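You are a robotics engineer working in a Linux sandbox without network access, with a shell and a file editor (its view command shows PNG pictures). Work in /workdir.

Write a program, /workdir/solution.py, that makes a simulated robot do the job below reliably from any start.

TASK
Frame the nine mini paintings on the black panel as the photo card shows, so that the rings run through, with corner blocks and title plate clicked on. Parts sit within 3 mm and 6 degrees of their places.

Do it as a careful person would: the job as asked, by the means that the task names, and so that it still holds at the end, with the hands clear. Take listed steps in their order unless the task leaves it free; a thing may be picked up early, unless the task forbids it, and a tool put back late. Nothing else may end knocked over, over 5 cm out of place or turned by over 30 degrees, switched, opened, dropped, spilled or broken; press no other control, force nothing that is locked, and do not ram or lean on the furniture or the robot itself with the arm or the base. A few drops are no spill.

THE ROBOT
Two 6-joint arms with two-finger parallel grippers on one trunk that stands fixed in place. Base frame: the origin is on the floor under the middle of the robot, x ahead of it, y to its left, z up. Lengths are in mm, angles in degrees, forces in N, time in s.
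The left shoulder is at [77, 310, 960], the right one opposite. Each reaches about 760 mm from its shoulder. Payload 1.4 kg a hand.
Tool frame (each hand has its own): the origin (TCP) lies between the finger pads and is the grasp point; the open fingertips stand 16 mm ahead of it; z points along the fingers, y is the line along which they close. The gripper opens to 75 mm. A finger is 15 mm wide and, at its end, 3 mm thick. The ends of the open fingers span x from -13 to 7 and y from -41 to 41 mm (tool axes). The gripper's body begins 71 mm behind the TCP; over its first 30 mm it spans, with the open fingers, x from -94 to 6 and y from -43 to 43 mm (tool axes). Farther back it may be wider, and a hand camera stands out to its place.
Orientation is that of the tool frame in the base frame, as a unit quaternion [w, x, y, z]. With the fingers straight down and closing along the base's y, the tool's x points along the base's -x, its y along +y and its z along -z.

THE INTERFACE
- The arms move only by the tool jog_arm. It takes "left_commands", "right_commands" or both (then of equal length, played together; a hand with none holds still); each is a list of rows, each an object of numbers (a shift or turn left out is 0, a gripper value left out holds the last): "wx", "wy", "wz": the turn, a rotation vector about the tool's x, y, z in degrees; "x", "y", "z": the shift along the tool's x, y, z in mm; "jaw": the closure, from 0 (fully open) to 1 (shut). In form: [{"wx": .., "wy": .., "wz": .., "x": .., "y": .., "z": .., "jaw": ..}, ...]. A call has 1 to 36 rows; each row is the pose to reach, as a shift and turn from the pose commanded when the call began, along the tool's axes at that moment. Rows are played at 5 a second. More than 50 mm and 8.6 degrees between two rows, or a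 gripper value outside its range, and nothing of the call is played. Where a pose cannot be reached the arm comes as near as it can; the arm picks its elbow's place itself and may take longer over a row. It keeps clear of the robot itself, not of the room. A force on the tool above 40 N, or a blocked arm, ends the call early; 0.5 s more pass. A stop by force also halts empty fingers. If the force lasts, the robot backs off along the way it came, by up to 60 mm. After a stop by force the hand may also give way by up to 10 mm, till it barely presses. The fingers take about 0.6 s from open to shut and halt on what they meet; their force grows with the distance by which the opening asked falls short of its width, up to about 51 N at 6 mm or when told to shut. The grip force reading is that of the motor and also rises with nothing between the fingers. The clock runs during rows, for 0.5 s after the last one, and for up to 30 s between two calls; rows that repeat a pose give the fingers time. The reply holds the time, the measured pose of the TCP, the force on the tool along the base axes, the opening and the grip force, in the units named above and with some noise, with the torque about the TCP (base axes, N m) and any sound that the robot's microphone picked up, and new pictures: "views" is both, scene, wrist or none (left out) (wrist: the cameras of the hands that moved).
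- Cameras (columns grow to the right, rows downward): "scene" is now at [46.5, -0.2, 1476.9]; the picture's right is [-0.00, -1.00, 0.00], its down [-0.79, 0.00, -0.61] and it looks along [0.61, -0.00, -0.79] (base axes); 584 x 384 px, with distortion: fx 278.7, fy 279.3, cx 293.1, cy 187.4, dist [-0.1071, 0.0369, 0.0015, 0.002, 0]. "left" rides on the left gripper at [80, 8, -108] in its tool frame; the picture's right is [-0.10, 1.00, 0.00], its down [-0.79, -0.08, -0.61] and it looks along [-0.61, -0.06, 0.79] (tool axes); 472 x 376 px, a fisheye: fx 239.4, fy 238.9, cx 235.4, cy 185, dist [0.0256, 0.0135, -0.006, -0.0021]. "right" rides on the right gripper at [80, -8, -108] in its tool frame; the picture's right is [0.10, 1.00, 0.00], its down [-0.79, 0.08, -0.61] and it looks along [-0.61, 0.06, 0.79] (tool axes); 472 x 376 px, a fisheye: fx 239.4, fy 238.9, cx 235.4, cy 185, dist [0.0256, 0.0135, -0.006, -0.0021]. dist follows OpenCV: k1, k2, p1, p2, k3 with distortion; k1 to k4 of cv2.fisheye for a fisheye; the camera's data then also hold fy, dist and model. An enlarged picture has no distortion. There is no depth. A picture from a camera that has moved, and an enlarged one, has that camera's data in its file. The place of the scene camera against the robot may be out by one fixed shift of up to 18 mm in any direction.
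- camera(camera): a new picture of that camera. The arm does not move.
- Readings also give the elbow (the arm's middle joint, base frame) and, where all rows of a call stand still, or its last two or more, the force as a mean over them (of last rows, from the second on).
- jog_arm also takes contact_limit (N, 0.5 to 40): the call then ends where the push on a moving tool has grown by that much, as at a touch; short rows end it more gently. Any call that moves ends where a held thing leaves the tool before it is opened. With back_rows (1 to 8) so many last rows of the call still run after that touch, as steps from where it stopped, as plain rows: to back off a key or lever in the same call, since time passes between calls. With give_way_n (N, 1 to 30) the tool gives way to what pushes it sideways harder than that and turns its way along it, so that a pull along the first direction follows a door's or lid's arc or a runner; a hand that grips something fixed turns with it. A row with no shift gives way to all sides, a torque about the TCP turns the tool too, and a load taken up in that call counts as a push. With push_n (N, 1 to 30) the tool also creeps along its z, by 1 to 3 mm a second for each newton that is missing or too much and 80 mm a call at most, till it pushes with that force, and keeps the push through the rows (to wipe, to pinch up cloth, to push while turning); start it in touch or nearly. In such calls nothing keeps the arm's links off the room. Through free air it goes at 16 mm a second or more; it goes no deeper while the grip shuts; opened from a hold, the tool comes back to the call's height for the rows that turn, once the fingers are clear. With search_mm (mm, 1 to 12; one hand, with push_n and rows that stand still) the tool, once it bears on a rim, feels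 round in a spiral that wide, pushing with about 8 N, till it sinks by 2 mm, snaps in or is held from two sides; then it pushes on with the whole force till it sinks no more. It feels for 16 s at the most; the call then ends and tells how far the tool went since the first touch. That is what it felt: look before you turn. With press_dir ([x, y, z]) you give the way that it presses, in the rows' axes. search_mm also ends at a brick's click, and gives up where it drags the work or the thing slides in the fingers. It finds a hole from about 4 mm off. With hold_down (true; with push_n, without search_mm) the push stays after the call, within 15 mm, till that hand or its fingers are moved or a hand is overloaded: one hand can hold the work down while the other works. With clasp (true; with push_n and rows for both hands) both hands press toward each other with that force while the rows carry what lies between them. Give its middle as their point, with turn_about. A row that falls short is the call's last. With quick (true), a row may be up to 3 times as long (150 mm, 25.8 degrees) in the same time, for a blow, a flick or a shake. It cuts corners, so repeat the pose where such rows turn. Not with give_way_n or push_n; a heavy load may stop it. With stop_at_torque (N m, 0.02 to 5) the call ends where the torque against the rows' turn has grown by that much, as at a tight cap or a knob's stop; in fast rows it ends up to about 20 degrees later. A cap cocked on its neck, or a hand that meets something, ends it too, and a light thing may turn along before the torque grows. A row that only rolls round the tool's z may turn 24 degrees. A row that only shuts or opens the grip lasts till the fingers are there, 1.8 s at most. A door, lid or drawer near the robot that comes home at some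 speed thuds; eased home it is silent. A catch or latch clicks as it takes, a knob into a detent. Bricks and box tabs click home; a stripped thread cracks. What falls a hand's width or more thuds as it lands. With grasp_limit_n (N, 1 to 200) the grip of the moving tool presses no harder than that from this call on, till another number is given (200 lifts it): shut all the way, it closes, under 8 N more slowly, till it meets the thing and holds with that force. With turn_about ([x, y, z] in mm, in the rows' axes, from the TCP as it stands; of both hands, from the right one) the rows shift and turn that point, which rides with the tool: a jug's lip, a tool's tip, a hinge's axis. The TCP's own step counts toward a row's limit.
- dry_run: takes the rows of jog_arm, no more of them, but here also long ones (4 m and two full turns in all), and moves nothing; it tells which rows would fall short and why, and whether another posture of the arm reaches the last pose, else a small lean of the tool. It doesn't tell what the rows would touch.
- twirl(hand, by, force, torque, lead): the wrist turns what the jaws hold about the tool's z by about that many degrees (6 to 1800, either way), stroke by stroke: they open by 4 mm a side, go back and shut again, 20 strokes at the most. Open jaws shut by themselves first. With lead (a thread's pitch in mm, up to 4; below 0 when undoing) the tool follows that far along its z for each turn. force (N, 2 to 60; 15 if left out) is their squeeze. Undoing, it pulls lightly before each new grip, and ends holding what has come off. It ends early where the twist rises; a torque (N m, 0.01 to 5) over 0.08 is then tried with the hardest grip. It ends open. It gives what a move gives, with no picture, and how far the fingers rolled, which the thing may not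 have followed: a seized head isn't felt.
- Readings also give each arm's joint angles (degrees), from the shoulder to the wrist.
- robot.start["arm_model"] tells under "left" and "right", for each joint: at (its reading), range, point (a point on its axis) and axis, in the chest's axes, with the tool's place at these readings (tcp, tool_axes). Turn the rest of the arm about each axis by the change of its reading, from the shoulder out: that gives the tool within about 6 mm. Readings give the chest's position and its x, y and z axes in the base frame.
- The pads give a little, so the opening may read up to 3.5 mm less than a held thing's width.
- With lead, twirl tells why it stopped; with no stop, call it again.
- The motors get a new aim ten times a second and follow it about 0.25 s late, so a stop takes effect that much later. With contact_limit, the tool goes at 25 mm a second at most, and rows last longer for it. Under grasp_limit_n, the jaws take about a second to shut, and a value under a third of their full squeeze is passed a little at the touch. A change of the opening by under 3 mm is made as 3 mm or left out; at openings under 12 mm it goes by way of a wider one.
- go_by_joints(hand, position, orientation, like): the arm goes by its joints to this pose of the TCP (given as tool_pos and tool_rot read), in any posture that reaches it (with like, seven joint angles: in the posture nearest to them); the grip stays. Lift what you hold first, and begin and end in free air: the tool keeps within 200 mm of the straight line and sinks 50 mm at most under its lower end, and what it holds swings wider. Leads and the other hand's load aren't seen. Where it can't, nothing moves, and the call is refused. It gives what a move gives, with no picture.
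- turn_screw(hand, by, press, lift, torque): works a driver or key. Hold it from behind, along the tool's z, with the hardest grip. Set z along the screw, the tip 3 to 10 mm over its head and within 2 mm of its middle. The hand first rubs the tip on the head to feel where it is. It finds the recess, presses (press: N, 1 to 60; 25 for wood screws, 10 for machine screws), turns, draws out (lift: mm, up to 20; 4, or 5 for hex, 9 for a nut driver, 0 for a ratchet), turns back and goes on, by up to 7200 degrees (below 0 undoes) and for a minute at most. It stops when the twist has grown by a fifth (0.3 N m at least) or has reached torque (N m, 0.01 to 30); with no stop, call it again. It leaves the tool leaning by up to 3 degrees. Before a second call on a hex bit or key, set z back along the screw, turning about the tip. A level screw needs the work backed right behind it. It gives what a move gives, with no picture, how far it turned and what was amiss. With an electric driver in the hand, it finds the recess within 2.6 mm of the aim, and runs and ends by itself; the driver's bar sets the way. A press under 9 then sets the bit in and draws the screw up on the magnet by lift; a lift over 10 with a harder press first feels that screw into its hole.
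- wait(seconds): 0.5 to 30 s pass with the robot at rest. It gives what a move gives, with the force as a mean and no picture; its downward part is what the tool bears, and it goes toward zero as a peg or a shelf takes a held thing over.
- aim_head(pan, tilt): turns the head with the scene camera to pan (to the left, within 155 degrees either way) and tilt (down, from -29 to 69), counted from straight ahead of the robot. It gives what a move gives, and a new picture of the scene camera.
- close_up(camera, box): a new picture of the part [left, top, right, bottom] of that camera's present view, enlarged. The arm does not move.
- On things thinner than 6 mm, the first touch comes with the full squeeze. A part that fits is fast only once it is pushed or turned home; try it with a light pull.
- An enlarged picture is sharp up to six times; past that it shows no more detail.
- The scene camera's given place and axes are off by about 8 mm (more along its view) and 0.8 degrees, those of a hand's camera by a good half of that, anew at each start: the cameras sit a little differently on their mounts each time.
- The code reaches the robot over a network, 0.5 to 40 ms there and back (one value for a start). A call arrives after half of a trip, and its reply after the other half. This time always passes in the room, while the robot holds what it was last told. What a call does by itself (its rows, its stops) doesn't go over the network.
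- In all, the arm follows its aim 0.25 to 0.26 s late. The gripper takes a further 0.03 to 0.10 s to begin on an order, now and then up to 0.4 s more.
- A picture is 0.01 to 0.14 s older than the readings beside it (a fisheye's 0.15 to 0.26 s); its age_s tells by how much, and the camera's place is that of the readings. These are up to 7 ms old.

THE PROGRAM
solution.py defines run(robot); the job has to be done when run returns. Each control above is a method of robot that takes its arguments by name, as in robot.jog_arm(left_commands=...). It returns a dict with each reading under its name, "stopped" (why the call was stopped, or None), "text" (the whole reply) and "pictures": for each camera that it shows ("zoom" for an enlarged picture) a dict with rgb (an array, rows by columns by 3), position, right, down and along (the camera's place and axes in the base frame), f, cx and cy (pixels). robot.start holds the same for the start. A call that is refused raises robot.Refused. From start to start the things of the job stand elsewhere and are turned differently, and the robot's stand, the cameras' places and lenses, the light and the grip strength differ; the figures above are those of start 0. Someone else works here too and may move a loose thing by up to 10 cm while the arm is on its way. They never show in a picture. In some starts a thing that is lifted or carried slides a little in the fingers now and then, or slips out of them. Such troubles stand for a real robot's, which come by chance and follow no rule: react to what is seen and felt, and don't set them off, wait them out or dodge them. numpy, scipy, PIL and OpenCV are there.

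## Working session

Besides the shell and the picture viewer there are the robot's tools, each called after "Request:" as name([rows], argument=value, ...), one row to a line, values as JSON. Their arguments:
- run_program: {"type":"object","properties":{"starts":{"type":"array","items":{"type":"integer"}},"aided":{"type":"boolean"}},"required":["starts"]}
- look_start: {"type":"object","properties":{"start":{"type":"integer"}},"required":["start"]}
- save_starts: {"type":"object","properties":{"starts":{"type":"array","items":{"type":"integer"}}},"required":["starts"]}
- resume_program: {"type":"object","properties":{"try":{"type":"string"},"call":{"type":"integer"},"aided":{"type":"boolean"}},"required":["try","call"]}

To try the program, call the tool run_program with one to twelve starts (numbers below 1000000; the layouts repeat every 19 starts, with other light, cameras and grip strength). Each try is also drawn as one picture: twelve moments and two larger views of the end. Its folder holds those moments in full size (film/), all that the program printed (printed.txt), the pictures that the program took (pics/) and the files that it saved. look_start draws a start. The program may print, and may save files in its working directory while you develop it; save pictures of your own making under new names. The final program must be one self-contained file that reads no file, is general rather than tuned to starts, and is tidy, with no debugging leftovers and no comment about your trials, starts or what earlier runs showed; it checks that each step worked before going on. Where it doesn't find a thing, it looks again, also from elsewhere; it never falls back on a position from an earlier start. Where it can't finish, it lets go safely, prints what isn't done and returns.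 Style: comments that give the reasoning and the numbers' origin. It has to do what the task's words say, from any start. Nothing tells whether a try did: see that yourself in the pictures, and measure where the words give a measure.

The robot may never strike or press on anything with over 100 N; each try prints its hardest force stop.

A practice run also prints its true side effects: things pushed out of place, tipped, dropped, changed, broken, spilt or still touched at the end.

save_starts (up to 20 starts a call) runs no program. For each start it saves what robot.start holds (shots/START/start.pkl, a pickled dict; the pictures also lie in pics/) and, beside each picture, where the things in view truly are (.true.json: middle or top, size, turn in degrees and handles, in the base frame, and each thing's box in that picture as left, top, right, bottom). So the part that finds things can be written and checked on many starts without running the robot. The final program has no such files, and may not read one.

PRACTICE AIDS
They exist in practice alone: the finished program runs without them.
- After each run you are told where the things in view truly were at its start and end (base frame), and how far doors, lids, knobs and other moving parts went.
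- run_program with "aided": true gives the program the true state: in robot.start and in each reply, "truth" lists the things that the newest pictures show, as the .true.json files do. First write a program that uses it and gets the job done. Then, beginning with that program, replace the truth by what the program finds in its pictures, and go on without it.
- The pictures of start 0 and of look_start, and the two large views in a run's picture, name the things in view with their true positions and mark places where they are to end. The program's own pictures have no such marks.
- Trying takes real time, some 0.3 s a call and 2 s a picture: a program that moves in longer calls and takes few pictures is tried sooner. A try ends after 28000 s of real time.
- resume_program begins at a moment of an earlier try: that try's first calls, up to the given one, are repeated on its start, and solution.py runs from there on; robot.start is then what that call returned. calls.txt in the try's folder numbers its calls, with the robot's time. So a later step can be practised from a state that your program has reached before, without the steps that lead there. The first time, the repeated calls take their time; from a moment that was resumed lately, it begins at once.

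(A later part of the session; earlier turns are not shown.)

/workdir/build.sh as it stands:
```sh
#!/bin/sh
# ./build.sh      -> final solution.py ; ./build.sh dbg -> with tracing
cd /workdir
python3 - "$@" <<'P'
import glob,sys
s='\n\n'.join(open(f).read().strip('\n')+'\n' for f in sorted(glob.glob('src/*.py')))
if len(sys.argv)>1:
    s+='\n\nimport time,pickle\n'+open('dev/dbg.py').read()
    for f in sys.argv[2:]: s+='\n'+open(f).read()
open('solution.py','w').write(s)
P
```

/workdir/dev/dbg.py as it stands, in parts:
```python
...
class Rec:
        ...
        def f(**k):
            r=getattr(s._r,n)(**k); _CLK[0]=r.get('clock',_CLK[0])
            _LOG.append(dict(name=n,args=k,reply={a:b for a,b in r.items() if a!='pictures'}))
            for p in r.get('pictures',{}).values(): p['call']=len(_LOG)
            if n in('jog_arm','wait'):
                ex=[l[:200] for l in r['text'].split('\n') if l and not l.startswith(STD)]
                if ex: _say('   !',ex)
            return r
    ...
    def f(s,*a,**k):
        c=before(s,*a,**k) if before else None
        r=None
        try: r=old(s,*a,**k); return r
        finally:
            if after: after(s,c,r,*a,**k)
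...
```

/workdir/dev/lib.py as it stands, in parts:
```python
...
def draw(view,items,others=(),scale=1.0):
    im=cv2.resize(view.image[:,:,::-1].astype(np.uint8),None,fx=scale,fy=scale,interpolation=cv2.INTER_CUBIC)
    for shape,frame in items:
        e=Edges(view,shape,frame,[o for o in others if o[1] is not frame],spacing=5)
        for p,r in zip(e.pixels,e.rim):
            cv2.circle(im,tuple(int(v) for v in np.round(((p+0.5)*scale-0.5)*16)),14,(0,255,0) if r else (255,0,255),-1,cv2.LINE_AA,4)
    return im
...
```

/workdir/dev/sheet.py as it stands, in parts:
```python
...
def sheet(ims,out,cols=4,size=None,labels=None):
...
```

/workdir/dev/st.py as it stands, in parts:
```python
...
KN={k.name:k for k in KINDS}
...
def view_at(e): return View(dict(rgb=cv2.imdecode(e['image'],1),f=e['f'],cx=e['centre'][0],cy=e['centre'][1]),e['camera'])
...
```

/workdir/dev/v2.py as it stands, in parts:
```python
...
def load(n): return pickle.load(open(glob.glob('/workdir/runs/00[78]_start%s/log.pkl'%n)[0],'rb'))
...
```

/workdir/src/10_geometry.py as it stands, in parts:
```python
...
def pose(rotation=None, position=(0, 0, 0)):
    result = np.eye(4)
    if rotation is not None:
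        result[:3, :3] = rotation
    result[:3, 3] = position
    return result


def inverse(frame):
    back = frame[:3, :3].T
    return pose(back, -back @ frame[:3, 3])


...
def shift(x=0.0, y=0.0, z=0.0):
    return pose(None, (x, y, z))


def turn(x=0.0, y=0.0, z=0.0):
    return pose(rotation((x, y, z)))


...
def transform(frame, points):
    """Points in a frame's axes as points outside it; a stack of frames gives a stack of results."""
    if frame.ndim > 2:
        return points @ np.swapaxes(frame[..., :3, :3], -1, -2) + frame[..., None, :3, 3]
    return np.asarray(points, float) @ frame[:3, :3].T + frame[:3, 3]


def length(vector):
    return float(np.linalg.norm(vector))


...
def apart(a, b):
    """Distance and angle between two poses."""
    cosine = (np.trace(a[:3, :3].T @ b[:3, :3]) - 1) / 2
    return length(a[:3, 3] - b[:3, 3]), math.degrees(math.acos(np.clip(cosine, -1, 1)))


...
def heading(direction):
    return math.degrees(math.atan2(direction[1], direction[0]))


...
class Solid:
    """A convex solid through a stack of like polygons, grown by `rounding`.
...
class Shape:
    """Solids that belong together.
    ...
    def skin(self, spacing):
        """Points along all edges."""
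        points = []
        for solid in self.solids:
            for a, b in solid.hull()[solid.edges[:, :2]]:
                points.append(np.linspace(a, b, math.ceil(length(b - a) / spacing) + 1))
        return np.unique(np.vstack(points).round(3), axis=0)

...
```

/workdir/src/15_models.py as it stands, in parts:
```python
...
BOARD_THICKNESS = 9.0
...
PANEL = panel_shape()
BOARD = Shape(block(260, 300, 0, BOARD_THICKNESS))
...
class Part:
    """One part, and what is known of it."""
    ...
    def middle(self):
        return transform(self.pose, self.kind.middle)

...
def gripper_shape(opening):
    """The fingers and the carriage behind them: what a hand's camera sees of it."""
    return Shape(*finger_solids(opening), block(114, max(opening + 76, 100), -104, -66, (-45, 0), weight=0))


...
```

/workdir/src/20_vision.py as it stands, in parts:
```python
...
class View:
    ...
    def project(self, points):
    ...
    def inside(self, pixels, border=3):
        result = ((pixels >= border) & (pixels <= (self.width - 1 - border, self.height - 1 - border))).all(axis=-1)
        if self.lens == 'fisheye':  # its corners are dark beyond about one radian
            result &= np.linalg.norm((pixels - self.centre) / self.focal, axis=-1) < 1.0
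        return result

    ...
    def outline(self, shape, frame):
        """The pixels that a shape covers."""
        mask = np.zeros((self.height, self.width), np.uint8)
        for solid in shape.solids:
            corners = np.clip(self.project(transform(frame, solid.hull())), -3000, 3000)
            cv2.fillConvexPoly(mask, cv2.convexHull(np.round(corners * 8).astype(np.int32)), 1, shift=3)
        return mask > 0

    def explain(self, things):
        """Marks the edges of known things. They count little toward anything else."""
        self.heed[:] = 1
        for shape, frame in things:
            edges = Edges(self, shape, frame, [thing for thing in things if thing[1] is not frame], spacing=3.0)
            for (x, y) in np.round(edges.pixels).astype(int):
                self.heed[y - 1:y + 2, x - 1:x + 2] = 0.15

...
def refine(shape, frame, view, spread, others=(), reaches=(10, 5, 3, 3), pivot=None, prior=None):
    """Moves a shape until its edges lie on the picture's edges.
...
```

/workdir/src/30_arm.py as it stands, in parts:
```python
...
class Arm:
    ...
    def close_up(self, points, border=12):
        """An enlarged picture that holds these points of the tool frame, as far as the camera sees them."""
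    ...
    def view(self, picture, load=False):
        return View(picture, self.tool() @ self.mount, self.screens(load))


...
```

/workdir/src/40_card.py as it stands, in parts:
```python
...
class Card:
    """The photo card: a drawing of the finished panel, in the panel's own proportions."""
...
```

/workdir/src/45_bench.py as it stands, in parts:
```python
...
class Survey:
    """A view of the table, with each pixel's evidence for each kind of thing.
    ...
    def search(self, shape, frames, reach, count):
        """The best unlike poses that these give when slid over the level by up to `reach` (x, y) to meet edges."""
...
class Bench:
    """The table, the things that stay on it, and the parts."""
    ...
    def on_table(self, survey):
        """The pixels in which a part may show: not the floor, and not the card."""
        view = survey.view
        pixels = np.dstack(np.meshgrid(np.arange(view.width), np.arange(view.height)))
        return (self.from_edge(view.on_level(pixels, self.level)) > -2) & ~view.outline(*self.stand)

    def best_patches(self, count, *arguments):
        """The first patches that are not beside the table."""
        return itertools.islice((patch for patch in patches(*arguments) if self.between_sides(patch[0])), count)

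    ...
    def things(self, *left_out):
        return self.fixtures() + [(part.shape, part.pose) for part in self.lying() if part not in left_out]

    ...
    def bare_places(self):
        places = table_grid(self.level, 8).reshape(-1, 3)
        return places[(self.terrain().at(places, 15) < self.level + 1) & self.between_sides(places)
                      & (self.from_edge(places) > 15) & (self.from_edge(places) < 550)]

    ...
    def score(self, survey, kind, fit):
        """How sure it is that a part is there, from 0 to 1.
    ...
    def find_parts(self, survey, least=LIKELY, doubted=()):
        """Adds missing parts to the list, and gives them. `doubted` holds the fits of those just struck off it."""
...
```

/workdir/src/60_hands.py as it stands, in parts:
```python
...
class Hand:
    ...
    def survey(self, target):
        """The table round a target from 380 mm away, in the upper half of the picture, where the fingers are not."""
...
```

Request:
run_program(starts=[42,57,41,33])

```text
start 42: the program ran to its end; ended at 91 s after 73 calls; force stops 0; side effects: none; picture: runs/023_start42/film.png
truly, at the start (base frame, mm): backing panel middle [568.0, -60.0, 754.0], turned -90.0 degrees; mini painting middle [370.0, -18.0, 748.0], turned -153.0 degrees; mini painting middle [521.0, 111.0, 755.0], turned 12.0 degrees; mini painting middle [416.0, 229.0, 757.0], turned -163.0 degrees; mini painting middle [620.0, 396.0, 754.0], turned 12.0 degrees; mini painting middle [576.0, 241.0, 757.0], turned 107.0 degrees; mini painting middle [391.0, 407.0, 753.0], turned 31.0 degrees; mini painting middle [500.0, 474.0, 748.0], turned 32.0 degrees; mini painting middle [355.0, 116.0, 755.0], turned 141.0 degrees; mini painting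 middle [503.0, 217.0, 757.0], turned -95.0 degrees; frame rail middle [428.0, -207.0, 750.0], turned -180.0 degrees; frame rail middle [603.0, -304.0, 762.0], turned -175.0 degrees; frame rail middle [520.0, -353.0, 762.0], turned 1.0 degrees; frame rail middle [521.0, -403.0, 762.0], turned 1.0 degrees; corner block middle [494.0, -599.0, 757.0], turned -38.0 degrees; corner block middle [390.0, -281.0, 766.0], turned -28.0 degrees
truly, at the end (base frame, mm): backing panel middle [568.0, -60.0, 754.0], turned -90.0 degrees; mini painting middle [370.0, -18.0, 748.0], turned -153.0 degrees; mini painting middle [521.0, 111.0, 755.0], turned 12.0 degrees; mini painting middle [416.0, 229.0, 757.0], turned -163.0 degrees; mini painting middle [620.0, 396.0, 754.0], turned 12.0 degrees; mini painting middle [576.0, 241.0, 757.0], turned 107.0 degrees; mini painting middle [391.0, 407.0, 753.0], turned 31.0 degrees; mini painting middle [500.0, 474.0, 748.0], turned 32.0 degrees; mini painting middle [355.0, 116.0, 755.0], turned 141.0 degrees; mini painting middle [503.0, 217.0, 757.0], turned -95.0 degrees; frame rail middle [428.0, -207.0, 750.0], turned -180.0 degrees; frame rail middle [603.0, -304.0, 762.0], turned -175.0 degrees; frame rail middle [520.0, -353.0, 762.0], turned 1.0 degrees; frame rail middle [521.0, -403.0, 762.0], turned 1.0 degrees; corner block middle [494.0, -599.0, 757.0], turned -38.0 degrees; corner block middle [390.0, -281.0, 766.0], turned -28.0 degrees
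Not done: 9 x painting not in place; 1 x title plate not in place; 4 x corner block not in place; 4 x rail not in place

start 57: the program ran to its end; ended at 92 s after 73 calls; force stops 0; side effects: none; picture: runs/023_start57/film.png
truly, at the start (base frame, mm): backing panel middle [564.0, -52.0, 754.0], turned -93.0 degrees; mini painting middle [498.0, 155.0, 757.0], turned 92.0 degrees; mini painting middle [605.0, 151.0, 757.0], turned 171.0 degrees; mini painting middle [364.0, 80.0, 748.0], turned 19.0 degrees; mini painting middle [399.0, 412.0, 753.0], turned 79.0 degrees; mini painting middle [628.0, 452.0, 748.0], turned -38.0 degrees; mini painting middle [329.0, 413.0, 753.0], turned 95.0 degrees; mini painting middle [345.0, 180.0, 757.0], turned -164.0 degrees; mini painting middle [513.0, 349.0, 757.0], turned 178.0 degrees; mini painting middle [533.0, 270.0, 757.0], turned 5.0 degrees; frame rail middle [547.0, -236.0, 762.0], turned 1.0 degrees; frame rail middle [547.0, -286.0, 762.0], turned 1.0 degrees; frame rail middle [487.0, -338.0, 762.0], turned 174.0 degrees; frame rail middle [548.0, -386.0, 762.0], turned 1.0 degrees; corner block middle [671.0, -551.0, 757.0], turned 65.0 degrees; corner block middle [341.0, -368.0, 755.0], turned 91.0 degrees
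truly, at the end (base frame, mm): backing panel middle [564.0, -52.0, 754.0], turned -93.0 degrees; mini painting middle [498.0, 155.0, 757.0], turned 92.0 degrees; mini painting middle [605.0, 151.0, 757.0], turned 171.0 degrees; mini painting middle [364.0, 80.0, 748.0], turned 19.0 degrees; mini painting middle [399.0, 412.0, 753.0], turned 79.0 degrees; mini painting middle [628.0, 452.0, 748.0], turned -38.0 degrees; mini painting middle [329.0, 413.0, 753.0], turned 95.0 degrees; mini painting middle [345.0, 180.0, 757.0], turned -164.0 degrees; mini painting middle [513.0, 349.0, 757.0], turned 178.0 degrees; mini painting middle [533.0, 270.0, 757.0], turned 5.0 degrees; frame rail middle [547.0, -236.0, 762.0], turned 1.0 degrees; frame rail middle [547.0, -286.0, 762.0], turned 1.0 degrees; frame rail middle [487.0, -338.0, 762.0], turned 174.0 degrees; frame rail middle [548.0, -386.0, 762.0], turned 1.0 degrees; corner block middle [671.0, -551.0, 757.0], turned 65.0 degrees; corner block middle [341.0, -368.0, 755.0], turned 91.0 degrees
Not done: 9 x painting not in place; 1 x title plate not in place; 4 x corner block not in place; 4 x rail not in place

start 41: the program ran to its end; ended at 92 s after 73 calls; force stops 0; side effects: none; picture: runs/023_start41/film.png
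truly, at the start (base frame, mm): backing panel middle [506.0, -80.0, 754.0], turned -90.0 degrees; mini painting middle [504.0, 136.0, 757.0], turned 15.0 degrees; mini painting middle [344.0, 395.0, 753.0], turned -161.0 degrees; mini painting middle [496.0, 338.0, 757.0], turned -76.0 degrees; mini painting middle [592.0, 111.0, 757.0], turned -37.0 degrees; mini painting middle [359.0, 293.0, 757.0], turned 9.0 degrees; mini painting middle [623.0, 339.0, 754.0], turned 138.0 degrees; mini painting middle [304.0, -64.0, 748.0], turned 140.0 degrees; mini painting middle [380.0, 168.0, 757.0], turned -94.0 degrees; mini painting middle [456.0, 226.0, 757.0], turned 86.0 degrees; frame rail middle [474.0, -256.0, 762.0], turned -2.0 degrees; frame rail middle [532.0, -456.0, 762.0], turned 7.0 degrees; frame rail middle [470.0, -355.0, 762.0], turned -2.0 degrees; frame rail middle [468.0, -405.0, 762.0], turned -2.0 degrees; corner block middle [326.0, -543.0, 757.0], turned -70.0 degrees; corner block middle [508.0, -553.0, 757.0], turned -11.0 degrees
truly, at the end (base frame, mm): backing panel middle [506.0, -80.0, 754.0], turned -90.0 degrees; mini painting middle [504.0, 136.0, 757.0], turned 15.0 degrees; mini painting middle [344.0, 395.0, 753.0], turned -161.0 degrees; mini painting middle [496.0, 338.0, 757.0], turned -76.0 degrees; mini painting middle [592.0, 111.0, 757.0], turned -37.0 degrees; mini painting middle [359.0, 293.0, 757.0], turned 9.0 degrees; mini painting middle [623.0, 339.0, 754.0], turned 138.0 degrees; mini painting middle [304.0, -64.0, 748.0], turned 140.0 degrees; mini painting middle [380.0, 168.0, 757.0], turned -94.0 degrees; mini painting middle [456.0, 226.0, 757.0], turned 86.0 degrees; frame rail middle [474.0, -256.0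, 762.0], turned -2.0 degrees; frame rail middle [532.0, -456.0, 762.0], turned 7.0 degrees; frame rail middle [470.0, -355.0, 762.0], turned -2.0 degrees; frame rail middle [468.0, -405.0, 762.0], turned -2.0 degrees; corner block middle [326.0, -543.0, 757.0], turned -70.0 degrees; corner block middle [508.0, -553.0, 757.0], turned -11.0 degrees
Not done: 9 x painting not in place; 1 x title plate not in place; 4 x corner block not in place; 4 x rail not in place

start 33: the program ran to its end; ended at 90 s after 73 calls; force stops 0; side effects: none; picture: runs/023_start33/film.png
truly, at the start (base frame, mm): backing panel middle [518.0, -10.0, 754.0], turned -90.0 degrees; mini painting middle [727.0, 261.0, 748.0], turned -62.0 degrees; mini painting middle [313.0, 372.0, 757.0], turned -64.0 degrees; mini painting middle [307.0, 474.0, 748.0], turned 8.0 degrees; mini painting middle [547.0, 161.0, 755.0], turned 92.0 degrees; mini painting middle [295.0, 41.0, 748.0], turned -98.0 degrees; mini painting middle [359.0, 179.0, 757.0], turned -155.0 degrees; mini painting middle [536.0, 503.0, 748.0], turned 121.0 degrees; mini painting middle [420.0, 497.0, 748.0], turned 79.0 degrees; mini painting middle [451.0, 241.0, 757.0], turned 48.0 degrees; frame rail middle [291.0, -111.0, 758.0], turned -84.0 degrees; frame rail middle [452.0, -167.0, 753.0], turned 0.0 degrees; frame rail middle [483.0, -310.0, 762.0], turned 0.0 degrees; frame rail middle [483.0, -360.0, 762.0], turned 0.0 degrees; corner block middle [304.0, -487.0, 757.0], turned -61.0 degrees; corner block middle [656.0, -183.0, 757.0], turned 142.0 degrees
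truly, at the end (base frame, mm): backing panel middle [518.0, -10.0, 754.0], turned -90.0 degrees; mini painting middle [727.0, 261.0, 748.0], turned -62.0 degrees; mini painting middle [313.0, 372.0, 757.0], turned -64.0 degrees; mini painting middle [307.0, 474.0, 748.0], turned 8.0 degrees; mini painting middle [547.0, 161.0, 755.0], turned 92.0 degrees; mini painting middle [295.0, 41.0, 748.0], turned -98.0 degrees; mini painting middle [359.0, 179.0, 757.0], turned -155.0 degrees; mini painting middle [536.0, 503.0, 748.0], turned 121.0 degrees; mini painting middle [420.0, 497.0, 748.0], turned 79.0 degrees; mini painting middle [451.0, 241.0, 757.0], turned 48.0 degrees; frame rail middle [291.0, -111.0, 758.0], turned -84.0 degrees; frame rail middle [452.0, -167.0, 753.0], turned 0.0 degrees; frame rail middle [483.0, -310.0, 762.0], turned 0.0 degrees; frame rail middle [483.0, -360.0, 762.0], turned 0.0 degrees; corner block middle [304.0, -487.0, 757.0], turned -61.0 degrees; corner block middle [656.0, -183.0, 757.0], turned 142.0 degrees
Not done: 9 x painting not in place; 1 x title plate not in place; 4 x corner block not in place; 4 x rail not in place
```

```bash
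cd /workdir/dev && cat > g1.py <<'E'
from st import *
def load_views(run):
    D=pickle.load(open('../runs/%s/views.pkl'%run,'rb')); b=Bench.__new__(Bench); b.card=Card.__new__(Card); b.card.__dict__.update(D['card'])
    for k in('panel','edge','boards','level','span','sides'): setattr(b,k,D[k])
    b.stand=(Shape(Solid(D['stand'][0])),D['stand'][1]); b.misses=[]; b.parts=[]
    old=[Part(KN[d['kind']],d['pose'],d['cell']) for d in D['parts']]
    V=[]
    for e in D['views']:
        v=view_at(e); v.screens=[(gripper_shape(75),inverse(e['mount']),1.5)]; V.append(v)
    return b,old,V
if __name__=='__main__':
    b,old,V=load_views(sys.argv[1]); b.parts=old; th=b.things()
    print(V[0].image.shape,V[0].f,len(old))
    sheet([draw(v,th,th) for v in V],'../view/a.jpg',2,800)
E
python3 g1.py 023_start42; grep -v '!' ../runs/023_start42/trace.txt | cut -c1-170
```

```text
(473, 921, 3) 475.54999999999995 17
  11     7   holes -0.24
  11     7 survey 17 new 17 panel [576.6 -62.1 765.9] -90.1 edge [291.6 -62.1 754.3]
  14    22 mount left s0.90 n117/9 [-6.7 -2.5  1.  -0.1  0.4  0. ]
  17    26   loc panel s0.80 n579/1 arm [-10.3  -0.5  15.8   0.8  -0.6   3.4] thing [ 0.  0. -0. -0.  0. -0.]
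  20    28   loc panel s0.80 n413/1 arm [-2.4  1.3 -0.6  0.5 -0.2  0.3] thing [ 0.2 -0.1  0.  -0.   0.  -0. ]
  24    36 mount right s0.87 n116/9 [ 1.5 -3.  -5.8  0.   0.2  0.1]
  27    40   loc panel s0.71 n646/4 arm [-7.5 -6.9 13.4 -2.5  2.7  1. ] thing [-0. -0. -0.  0. -0. -0.]
  30    43   loc panel s0.76 n633/1 arm [-0.1 -2.   1.2 -0.4  0.1 -0.1] thing [ 0.   0.2 -0.   0.  -0.  -0. ]
  36    52   loc panel s0.80 n125/1 arm [ 2.1 -0.   3.2 -0.6 -0.6 -0.1] thing [ 0.   0.1 -0.   0.   0.   0. ]
  41    56   loc panel s0.86 n75/1 arm [ 0.6 -0.5  0.2 -0.3 -0.1  0. ] thing [-0.  0. -0.  0.  0. -0.]
  46    60   loc panel s0.75 n985/1 arm [-0.4  0.3  1.6  0.4  0.5 -0.4] thing [ 0.1 -0.  -0.  -0.  -0.   0.1]
  51    64   loc panel s0.70 n390/1 arm [ 1.5 -1.2  2.   0.1  0.1 -0.1] thing [-0.2  0.2 -0.  -0.  -0.   0. ]
  57    73   loc panel s0.72 n286/4 arm [ 0.1  3.8  3.7 -0.2 -0.9  0.2] thing [-0.1 -0.4 -0.   0.   0.   0. ]
  62    78   loc panel s0.68 n199/4 arm [0.9 1.6 1.6 0.4 0.2 0.3] thing [-0.  -0.1 -0.  -0.  -0.  -0. ]
  67    82   loc panel s0.76 n1341/4 arm [-1.9 -0.9 -1.3 -0.   0.4  0.1] thing [ 0.2  0.1  0.  -0.   0.  -0. ]
  72    86   loc panel s0.70 n735/1 arm [-0.2 -0.2  1.7 -0.3  0.5  0.1] thing [ 0.1  0.  -0.   0.  -0.  -0. ]
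  73    91 END real 112
```

View /workdir/view/a.jpg

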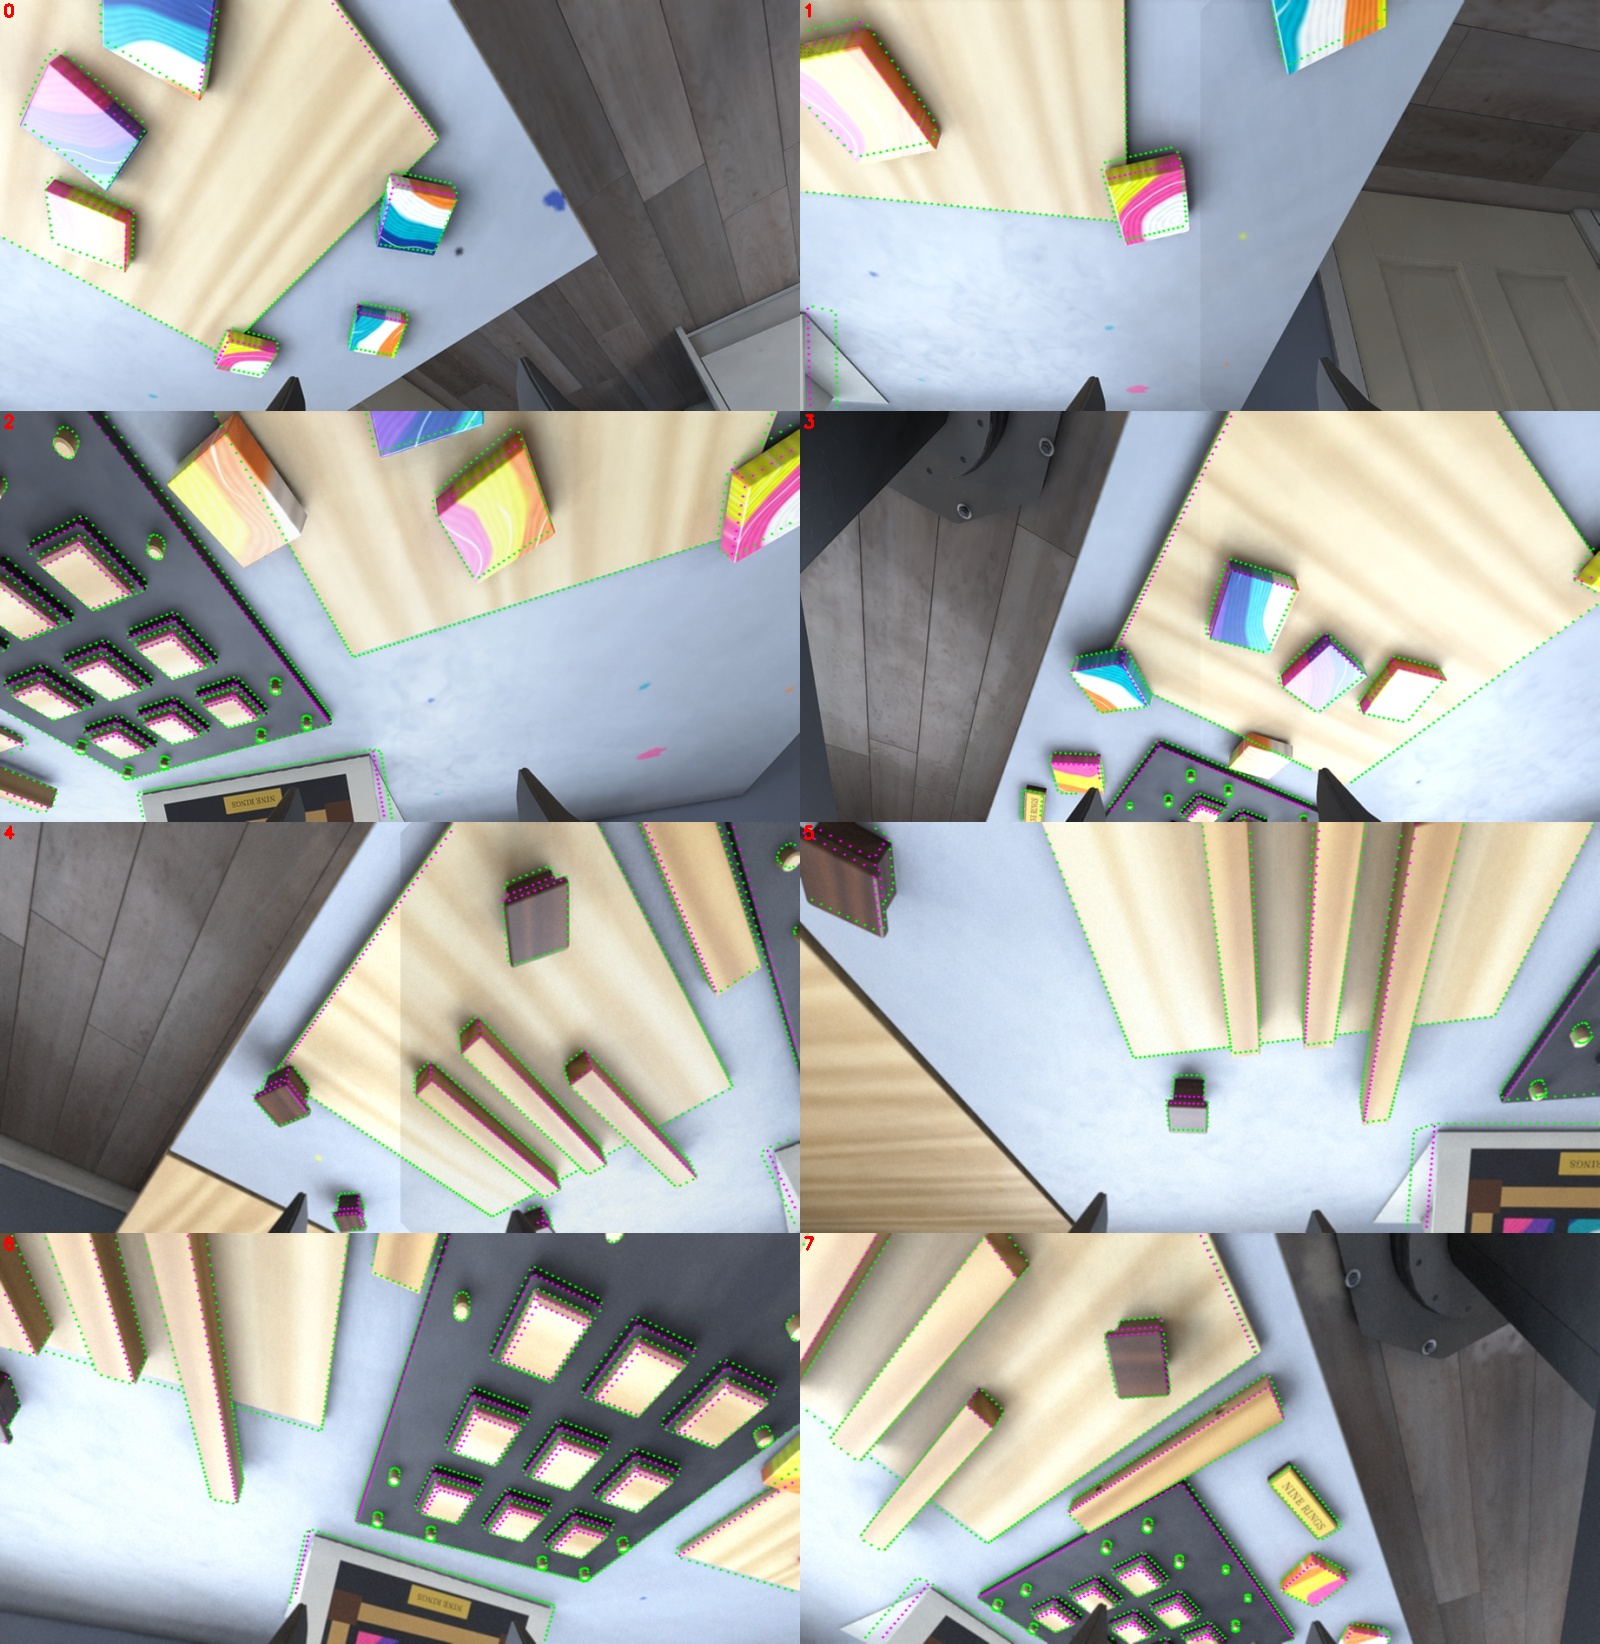

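```bash
cd /workdir/dev && cat > g2.py <<'E'
from g1 import *
for run in sys.argv[1:]:
    b,old,V=load_views(run); print(run,len(old)); t0=time.time()
    for i,v in enumerate(V):
        sv=Survey(v,b.bare_places()); new=b.find_parts(sv)
        for q in new:
            p=min((p for p in old if q.kind is p.kind),key=lambda p:length(q.middle()-p.middle()),default=q)
            s=b.score(sv,q.kind,refine(q.shape,q.pose,v,[4,4,.5,.5,.5,5],b.things(q),(5,3,3)))
            d=length(q.middle()-p.middle())
            print('  %d:%s %.2f d%.0f a%.0f%s'%(i,str(q)[-7:],s,d,apart(p.pose,q.pose)[1],'' if p.cell==q.cell and d<10 else ' !!%s'%q.middle().round()),end=';')
    print('\n  found',len(b.parts),'%.0fs'%(time.time()-t0))
E
(python3 g2.py 023_start42 023_start57 > /tmp/a.txt 2>&1 &  python3 g2.py 023_start41 023_start33 > /tmp/b.txt 2>&1; wait); cat /tmp/a.txt /tmp/b.txt
```

```text
023_start42 17
  0:nting 6 0.93 d3 a1;  0:nting 4 0.91 d5 a1;  0:nting 7 0.86 d4 a1;  0:nting 9 0.73 d3 a1;  2:nting 5 0.81 d3 a0;  3:nting 8 0.93 d3 a2;  3:nting 1 0.88 d2 a0;  3:nting 3 0.83 d3 a0;  3:nting 2 0.67 d108 a22 !![515. 109. 769.];  4:r block 0.93 d4 a0;  4:r block 0.91 d2 a0;  4:r block 0.90 d2 a0;  4:rail 0.86 d2 a0;  4:rail 0.79 d2 a0;  4:rail 0.78 d2 a0;  5:r block 0.83 d4 a89;  7:e plate 0.82 d3 a0;  7:rail 0.86 d0 a180;
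  found 18 84s
023_start57 4
  0:nting 5 0.83 d6 a1;  0:nting 9 0.83 d79 a172 !![545. 273. 758.];  0:nting 8 0.76 d4 a0;  3:nting 3 0.89 d102 a177 !![369.  76. 758.];  3:nting 6 0.78 d82 a173 !![535. 269. 774.];  3:nting 7 0.73 d6 a1;  3:nting 1 0.70 d159 a105 !![510. 145. 758.];  4:r block 0.85 d4 a1;  4:rail 0.88 d0 a0;  5:r block 0.96 d382 a162 !![ 681. -558.  767.];  7:e plate 0.75 d0 a0;  7:rail 0.80 d0 a0;
  found 12 97s
023_start41 18
  0:nting 2 0.93 d7 a0;  0:nting 3 0.87 d4 a0;  0:nting 9 0.80 d4 a1;  0:nting 5 0.79 d5 a0;  0:nting 6 0.75 d5 a1;  1:nting 4 0.67 d4 a10;  2:nting 1 0.86 d1 a1;  3:nting 8 0.84 d0 a0;  3:nting 7 0.82 d2 a0;  4:r block 0.95 d3 a0;  4:r block 0.85 d3 a1;  4:rail 0.92 d3 a0;  4:rail 0.85 d3 a0;  5:r block 0.93 d4 a2;  5:r block 0.92 d3 a1;  7:e plate 0.72 d3 a24;
  found 16 86s
023_start33 18
  0:nting 7 0.93 d2 a1;  0:nting 3 0.90 d2 a0;  0:nting 9 0.87 d1 a1;  0:nting 8 0.85 d2 a0;  0:nting 2 0.83 d1 a0;  0:nting 1 0.73 d2 a0;  1:nting 4 0.95 d4 a1;  2:rail 0.61 d56 a175 !![ 500. -143.  790.];  3:nting 6 0.91 d0 a0;  3:nting 5 0.82 d0 a1;  4:r block 0.95 d2 a0;  4:r block 0.93 d2 a0;  4:r block 0.88 d1 a0;  4:rail 0.92 d1 a0;  4:rail 0.87 d1 a0;  5:e plate 0.97 d1 a0;  6:r block 0.95 d1 a0;  7:rail 0.83 d2 a1;
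  found 18 75s
```

```bash
cd /workdir/dev && python3 - <<'E'
from g1 import *
b,old,V=load_views('023_start57'); b.parts=old; th=b.things(); print(len(b.boards),b.sides)
h=cv2.imread(sorted(glob.glob('../runs/023_start57/ov/*survey.jpg'))[0])
ims=[draw(V[i],th,th) for i in (0,3,4,7)]
sheet(ims,'../view/b.jpg',2,780); o=cv2.imread('../view/b.jpg'); cv2.imwrite('../view/a.jpg',np.vstack([h,o]))
E
grep -v '!' ../runs/023_start57/trace.txt | cut -c1-170
```

```text
0 [np.float64(-920.0), np.float64(1060.0)]
  11     7 survey 4 new ['painting 5', 'painting 7', 'painting 8', 'corner block'] panel [586.7 -56.6 761.3] -92.7 edge [305.7 -56.6 749.7]
  14    22 mount left s0.89 n118/9 [-7.8  1.5  6.2 -0.4  0.   0.3]
  17    26   loc panel s0.73 n609/1 arm [ 8.1  2.4  8.7  0.9  2.  -2. ] thing [-0.1  0.  -0.  -0.  -0.   0. ]
  20    29   loc panel s0.76 n470/1 arm [-0.6  1.  -0.2  0.7 -0.1  0. ] thing [ 0.  -0.1  0.  -0.   0.   0. ]
  24    37 mount right s0.89 n117/9 [-6.1 -1.9  4.6  0.1 -0.1 -0. ]
  27    41   loc panel s0.78 n743/4 arm [ 6.8 -2.8  9.7  2.7 -1.2  2.7] thing [-0.  0. -0. -0. -0. -0.]
  30    44   loc panel s0.79 n654/1 arm [ 0.2 -1.  -1.  -0.3 -0.5 -0.1] thing [-0.   0.1  0.   0.   0.  -0. ]
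  36    52   loc panel s0.00 n0/2 NONE
  41    57   loc panel s0.00 n0/2 NONE
  46    61   loc panel s0.76 n847/4 arm [-2.1 -1.6  0.4 -0.2  0.1 -0.4] thing [ 0.2  0.1 -0.  -0.   0.   0. ]
  51    66   loc panel s0.77 n234/1 arm [-0.5 -0.3  4.  -0.3  0.2  0.1] thing [ 0.1  0.  -0.   0.  -0.  -0. ]
  57    75   loc panel s0.00 n0/2 NONE
  62    79   loc panel s0.76 n54/1 arm [-2.8 -0.   0.9  0.1 -0.3  0.7] thing [ 0.2 -0.1 -0.  -0.   0.  -0.1]
  67    83   loc panel s0.83 n1223/1 arm [-0.4  0.7 -0.6 -0.   0.1  0.1] thing [ 0.  -0.1  0.   0.   0.   0. ]
  72    88   loc panel s0.78 n660/1 arm [0.4 0.4 5.2 0.  0.2 0. ] thing [ 0.1 -0.  -0.   0.  -0.   0. ]
  73    92 END real 113
```

View /workdir/view/a.jpg

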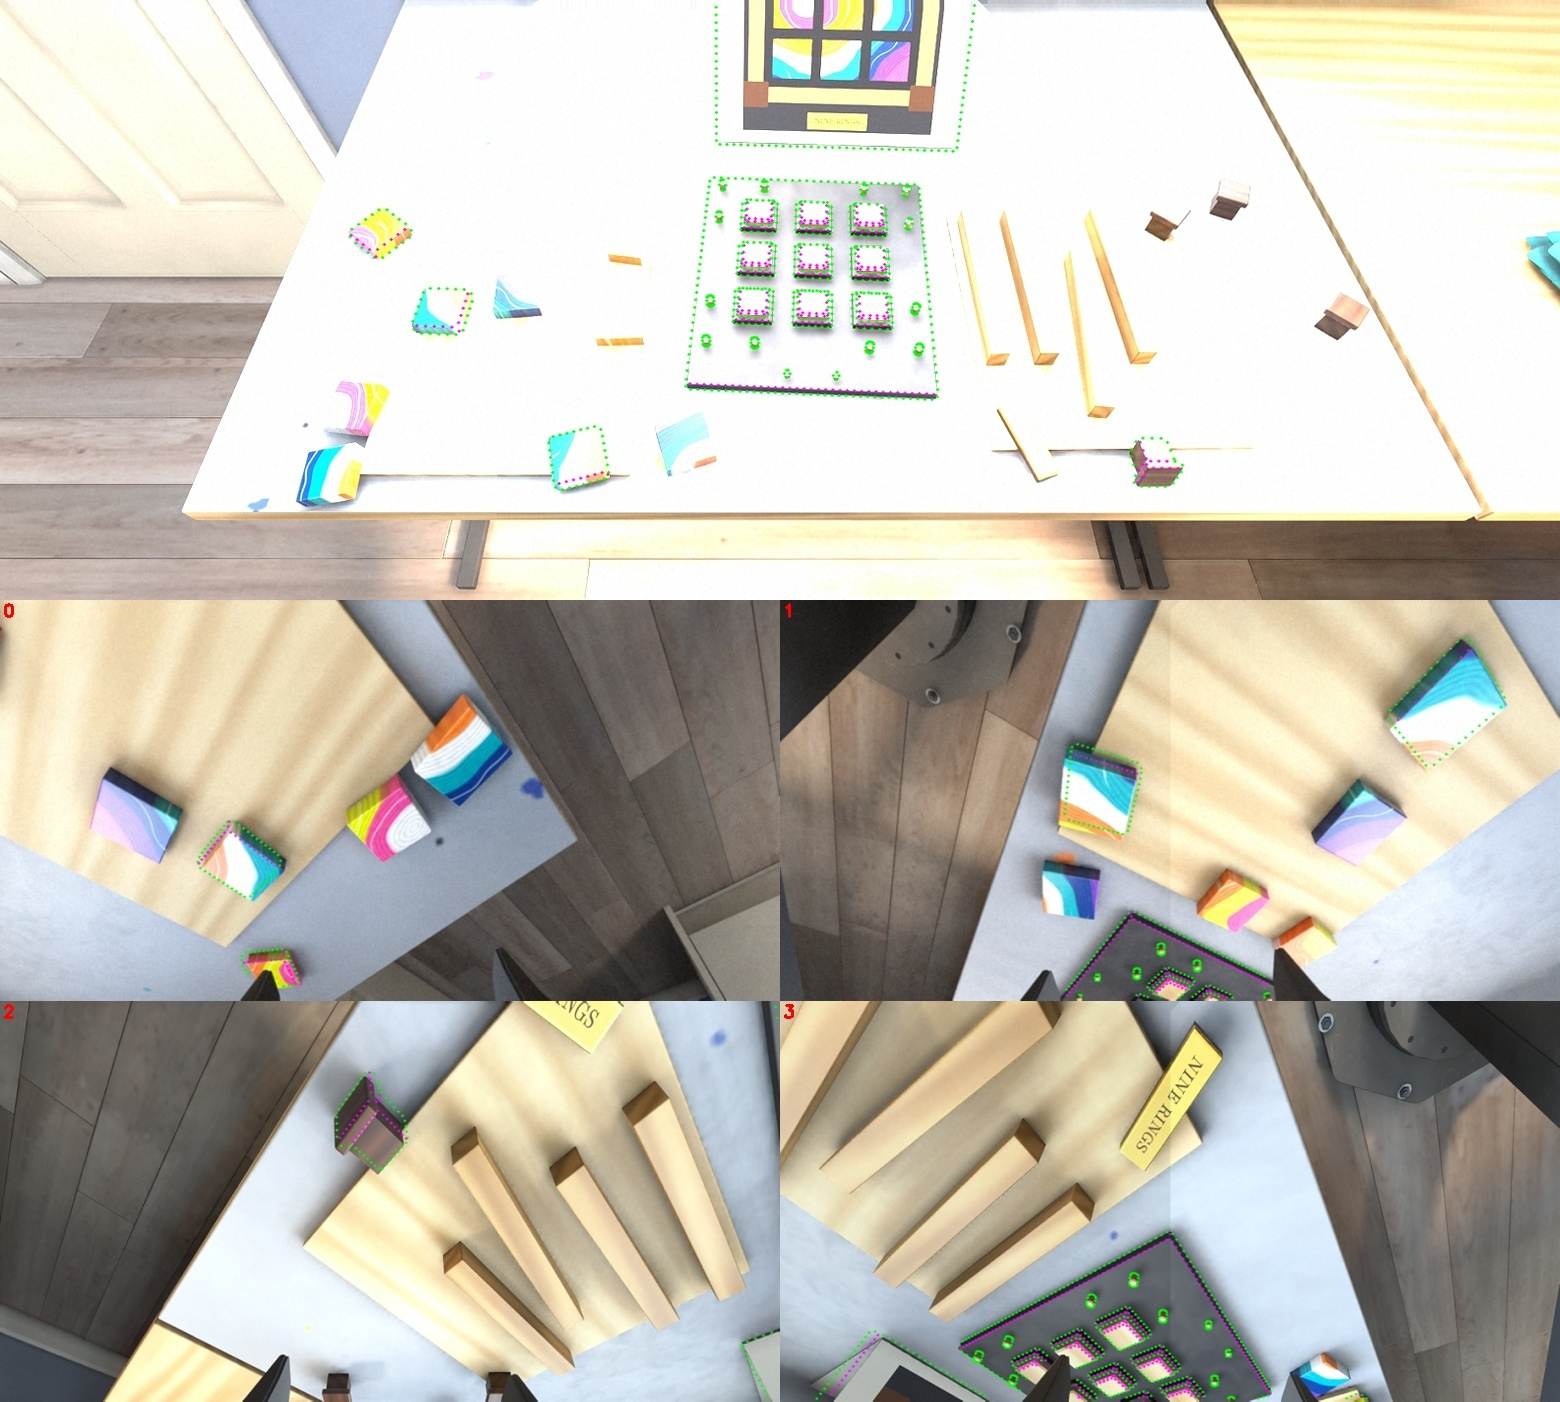

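```bash
cd /workdir && cat > solution.py <<'E'
import numpy as np
def run(robot):
    def say(tag, p):
        g = p['rgb'].mean(axis=2); h, w = g.shape
        print(tag, 'mean %.0f median %.0f centre %.0f sat %.2f' % (g.mean(), np.median(g), g[h//3:2*h//3, w//3:2*w//3].mean(), (p['rgb'].min(axis=2) > 245).mean()))
    say('start', robot.start['pictures']['scene'])
    for k in range(2):
        robot.wait(seconds=3); say('wait', robot.camera(camera='scene')['pictures']['scene'])
    for pan, tilt in ((0, 69), (0, 40), (0, 20), (-40, 45), (40, 45), (0, 54)):
        say((pan, tilt), robot.aim_head(pan=pan, tilt=tilt)['pictures']['scene'])
        robot.wait(seconds=2); say('   again', robot.camera(camera='scene')['pictures']['scene'])
    say('zoom', robot.close_up(camera='scene', box=[150, 130, 260, 200])['pictures']['zoom'])
    say('zoom', robot.close_up(camera='scene', box=[150, 130, 260, 200])['pictures']['zoom'])
E
```

```text
(no output)
```

Request:
run_program(starts=[57])

```text
start 57: the program ran to its end; ended at 32 s after 24 calls; force stops 0; side effects: none; picture: runs/024_start57/film.png
truly, at the start (base frame, mm): backing panel middle [564.0, -52.0, 754.0], turned -93.0 degrees; mini painting middle [498.0, 155.0, 757.0], turned 92.0 degrees; mini painting middle [605.0, 151.0, 757.0], turned 171.0 degrees; mini painting middle [364.0, 80.0, 748.0], turned 19.0 degrees; mini painting middle [399.0, 412.0, 753.0], turned 79.0 degrees; mini painting middle [628.0, 452.0, 748.0], turned -38.0 degrees; mini painting middle [329.0, 413.0, 753.0], turned 95.0 degrees; mini painting middle [345.0, 180.0, 757.0], turned -164.0 degrees; mini painting middle [513.0, 349.0, 757.0], turned 178.0 degrees; mini painting middle [533.0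, 270.0, 757.0], turned 5.0 degrees; frame rail middle [547.0, -236.0, 762.0], turned 1.0 degrees; frame rail middle [547.0, -286.0, 762.0], turned 1.0 degrees; frame rail middle [487.0, -338.0, 762.0], turned 174.0 degrees; frame rail middle [548.0, -386.0, 762.0], turned 1.0 degrees; corner block middle [671.0, -551.0, 757.0], turned 65.0 degrees; corner block middle [341.0, -368.0, 755.0], turned 91.0 degrees
truly, at the end (base frame, mm): backing panel middle [564.0, -52.0, 754.0], turned -93.0 degrees; mini painting middle [498.0, 155.0, 757.0], turned 92.0 degrees; mini painting middle [605.0, 151.0, 757.0], turned 171.0 degrees; mini painting middle [364.0, 80.0, 748.0], turned 19.0 degrees; mini painting middle [399.0, 412.0, 753.0], turned 79.0 degrees; mini painting middle [628.0, 452.0, 748.0], turned -38.0 degrees; mini painting middle [329.0, 413.0, 753.0], turned 95.0 degrees; mini painting middle [345.0, 180.0, 757.0], turned -164.0 degrees; mini painting middle [513.0, 349.0, 757.0], turned 178.0 degrees; mini painting middle [533.0, 270.0, 757.0], turned 5.0 degrees; frame rail middle [547.0, -236.0, 762.0], turned 1.0 degrees; frame rail middle [547.0, -286.0, 762.0], turned 1.0 degrees; frame rail middle [487.0, -338.0, 762.0], turned 174.0 degrees; frame rail middle [548.0, -386.0, 762.0], turned 1.0 degrees; corner block middle [671.0, -551.0, 757.0], turned 65.0 degrees; corner block middle [341.0, -368.0, 755.0], turned 91.0 degrees
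start mean 224 median 250 centre 240 sat 0.49
wait mean 224 median 250 centre 240 sat 0.49
wait mean 224 median 250 centre 240 sat 0.49
(0, 69) mean 216 median 238 centre 242 sat 0.40
   again mean 216 median 238 centre 242 sat 0.40
(0, 40) mean 226 median 251 centre 231 sat 0.52
   again mean 226 median 251 centre 231 sat 0.52
(0, 20) mean 233 median 251 centre 244 sat 0.51
   again mean 233 median 251 centre 244 sat 0.51
(-40, 45) mean 215 median 243 centre 231 sat 0.42
   again mean 215 median 243 centre 231 sat 0.42
(40, 45) mean 223 median 248 centre 219 sat 0.47
   again mean 223 median 248 centre 218 sat 0.47
(0, 54) mean 219 median 243 centre 245 sat 0.45
   again mean 219 median 243 centre 245 sat 0.45
zoom mean 249 median 255 centre 254 sat 0.89
zoom mean 249 median 254 centre 254 sat 0.89
```

```bash
cd /workdir/dev && cat > g3.py <<'E'
from g1 import *
for run in sys.argv[1:]:
    b,old,V=load_views(run); ref=b.boards; print(run,[(f[:2,3].round(),round(heading(f[:3,0]))) for f in ref])
    for i,v in enumerate(V):
        b.boards=[]; sv=Survey(v,b.bare_places()); fits=[]
        wood = sv.wood * b.on_table(sv) * ~sv.view.outline(PANEL, b.panel); v.explain(b.things())
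        for middle, yaw in b.best_patches(3, v, wood, b.level + BOARD_THICKNESS, (260, 300)):
            frames = [shift(*middle[:2], b.level) @ turn(z=yaw + extra) for extra in (-3, 0, 3)]
            fits += [refine(BOARD, frame, v, [10, 10, 1, 0.1, 0.1, 5]) for frame in sv.search(BOARD, frames, (24, 24), 1)]
        print('  ',i,*['%s y%.0f s%.2f in%.2f |'%(f.pose[:2,3].round(),heading(f.pose[:3,0]),f.support,v.inside(v.project(transform(f.pose,BOARD.skin(10)))).mean()) for f in fits])
E
python3 g3.py 023_start57 023_start42 023_start41 023_start33
```

```text
023_start57 []
   0 [435. 242.] y0 s0.47 in0.46 |
   1 [583. 457.] y153 s0.13 in0.64 | [800. 703.] y0 s0.27 in0.96 |
   2 [536. 215.] y111 s0.13 in0.50 | [ 695. -362.] y79 s0.27 in0.20 |
   3 [467. 241.] y175 s0.22 in0.77 | [687. 344.] y141 s0.17 in0.53 |
   4 [ 510. -356.] y90 s0.51 in0.89 | [ 441. -764.] y111 s0.16 in0.46 |
   5 [ 734. -801.] y96 s0.23 in0.65 | [ 549. -358.] y133 s0.11 in0.47 | [ 705. -155.] y91 s0.27 in0.54 |
   6 [ 566. -314.] y29 s0.09 in0.44 | [663. 292.] y16 s0.12 in0.44 | [ 765. -464.] y110 s0.09 in0.51 |
   7 [ 513. -368.] y88 s0.39 in0.46 |
023_start42 [(array([490., 249.]), 90), (array([ 476., -366.]), 91)]
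   0 [490. 339.] y90 s0.35 in0.85 |
   1 [540. 237.] y119 s0.16 in0.40 |
   2 [532. 222.] y111 s0.13 in0.52 | [ 667. -359.] y165 s0.16 in0.22 |
   3 [423. 269.] y180 s0.53 in0.62 | [ 332. -139.] y163 s0.16 in0.50 |
   4 [ 455. -346.] y1 s0.50 in0.82 |
   5 [ 504. -333.] y140 s0.12 in0.43 |
   6 [ 534. -260.] y126 s0.13 in0.52 | [610. 205.] y19 s0.11 in0.54 | [ 732. -451.] y124 s0.12 in0.54 |
   7 [ 461. -356.] y85 s0.31 in0.48 | [362. -92.] y90 s0.40 in0.97 | [307. 144.] y165 s0.15 in0.50 |
023_start41 [(array([ 454., -347.]), 88), (array([471., 244.]), 84)]
   0 [475. 279.] y85 s0.43 in0.59 |
   1 [596. 191.] y156 s0.15 in0.71 |
   2 [494. 263.] y175 s0.77 in0.42 | [ 402. -364.] y168 s0.60 in0.14 |
   3 [470. 244.] y85 s0.58 in0.84 |
   4 [ 454. -348.] y88 s0.66 in0.83 |
   5 [ 527. -350.] y88 s0.29 in0.49 |
   6 [ 469. -306.] y106 s0.15 in0.41 | [ 637. -502.] y87 s0.28 in0.55 |
   7 [ 450. -347.] y88 s0.67 in0.46 |
023_start33 [(array([441., 297.]), 90), (array([ 445., -323.]), 90)]
   0 [443. 298.] y90 s0.76 in0.58 |
   1 [442. 297.] y90 s0.73 in0.45 |
   2 [524. 273.] y180 s0.33 in0.53 | [ 426. -362.] y179 s0.94 in0.17 |
   3 [427. 348.] y98 s0.21 in0.47 | [307. -98.] y156 s0.16 in0.52 |
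   4 [ 445. -323.] y90 s0.76 in0.81 |
   5 [ 501. -323.] y90 s0.42 in0.49 |
   6 [ 464. -319.] y0 s0.48 in0.44 |
   7 [ 445. -323.] y90 s0.72 in0.54 | [398. -59.] y90 s0.59 in0.78 | [ 663. -319.] y67 s0.12 in0.57 |
```

```bash
cd /workdir && ./build.sh dbg && cat dev/ts.sh dev/tr.sh
```

```text
#!/bin/sh
/workdir/dev/tr.sh "$@" | grep -v "^ *[0-9]* [0-9]* \(loc\|load\|lower\|shut\|seat\|home\|mount\) " | grep -v "SITS.*True\|: touch\|heard: snap\|PRESS.*True" | awk '{k=$3 $4 $5 $6 $7; if (k!=p || $3!="!") print; p=k}'
#!/bin/sh
# short trace: tr.sh RUN [lo hi]
awk -v lo=${2:-0} -v hi=${3:-99999} '$1>=lo && $1<=hi' /workdir/runs/$1/trace.txt | sed -e 's/; the commanded pose[^]]*//' -e 's/the force on the tool changed by as much as was asked/touch/' -e 's/out of reach, approached as far as the arm can/REACH/' -e 's/ real [0-9]*$//' -e 's/  */ /g' | cut -c1-${W:-170}
```

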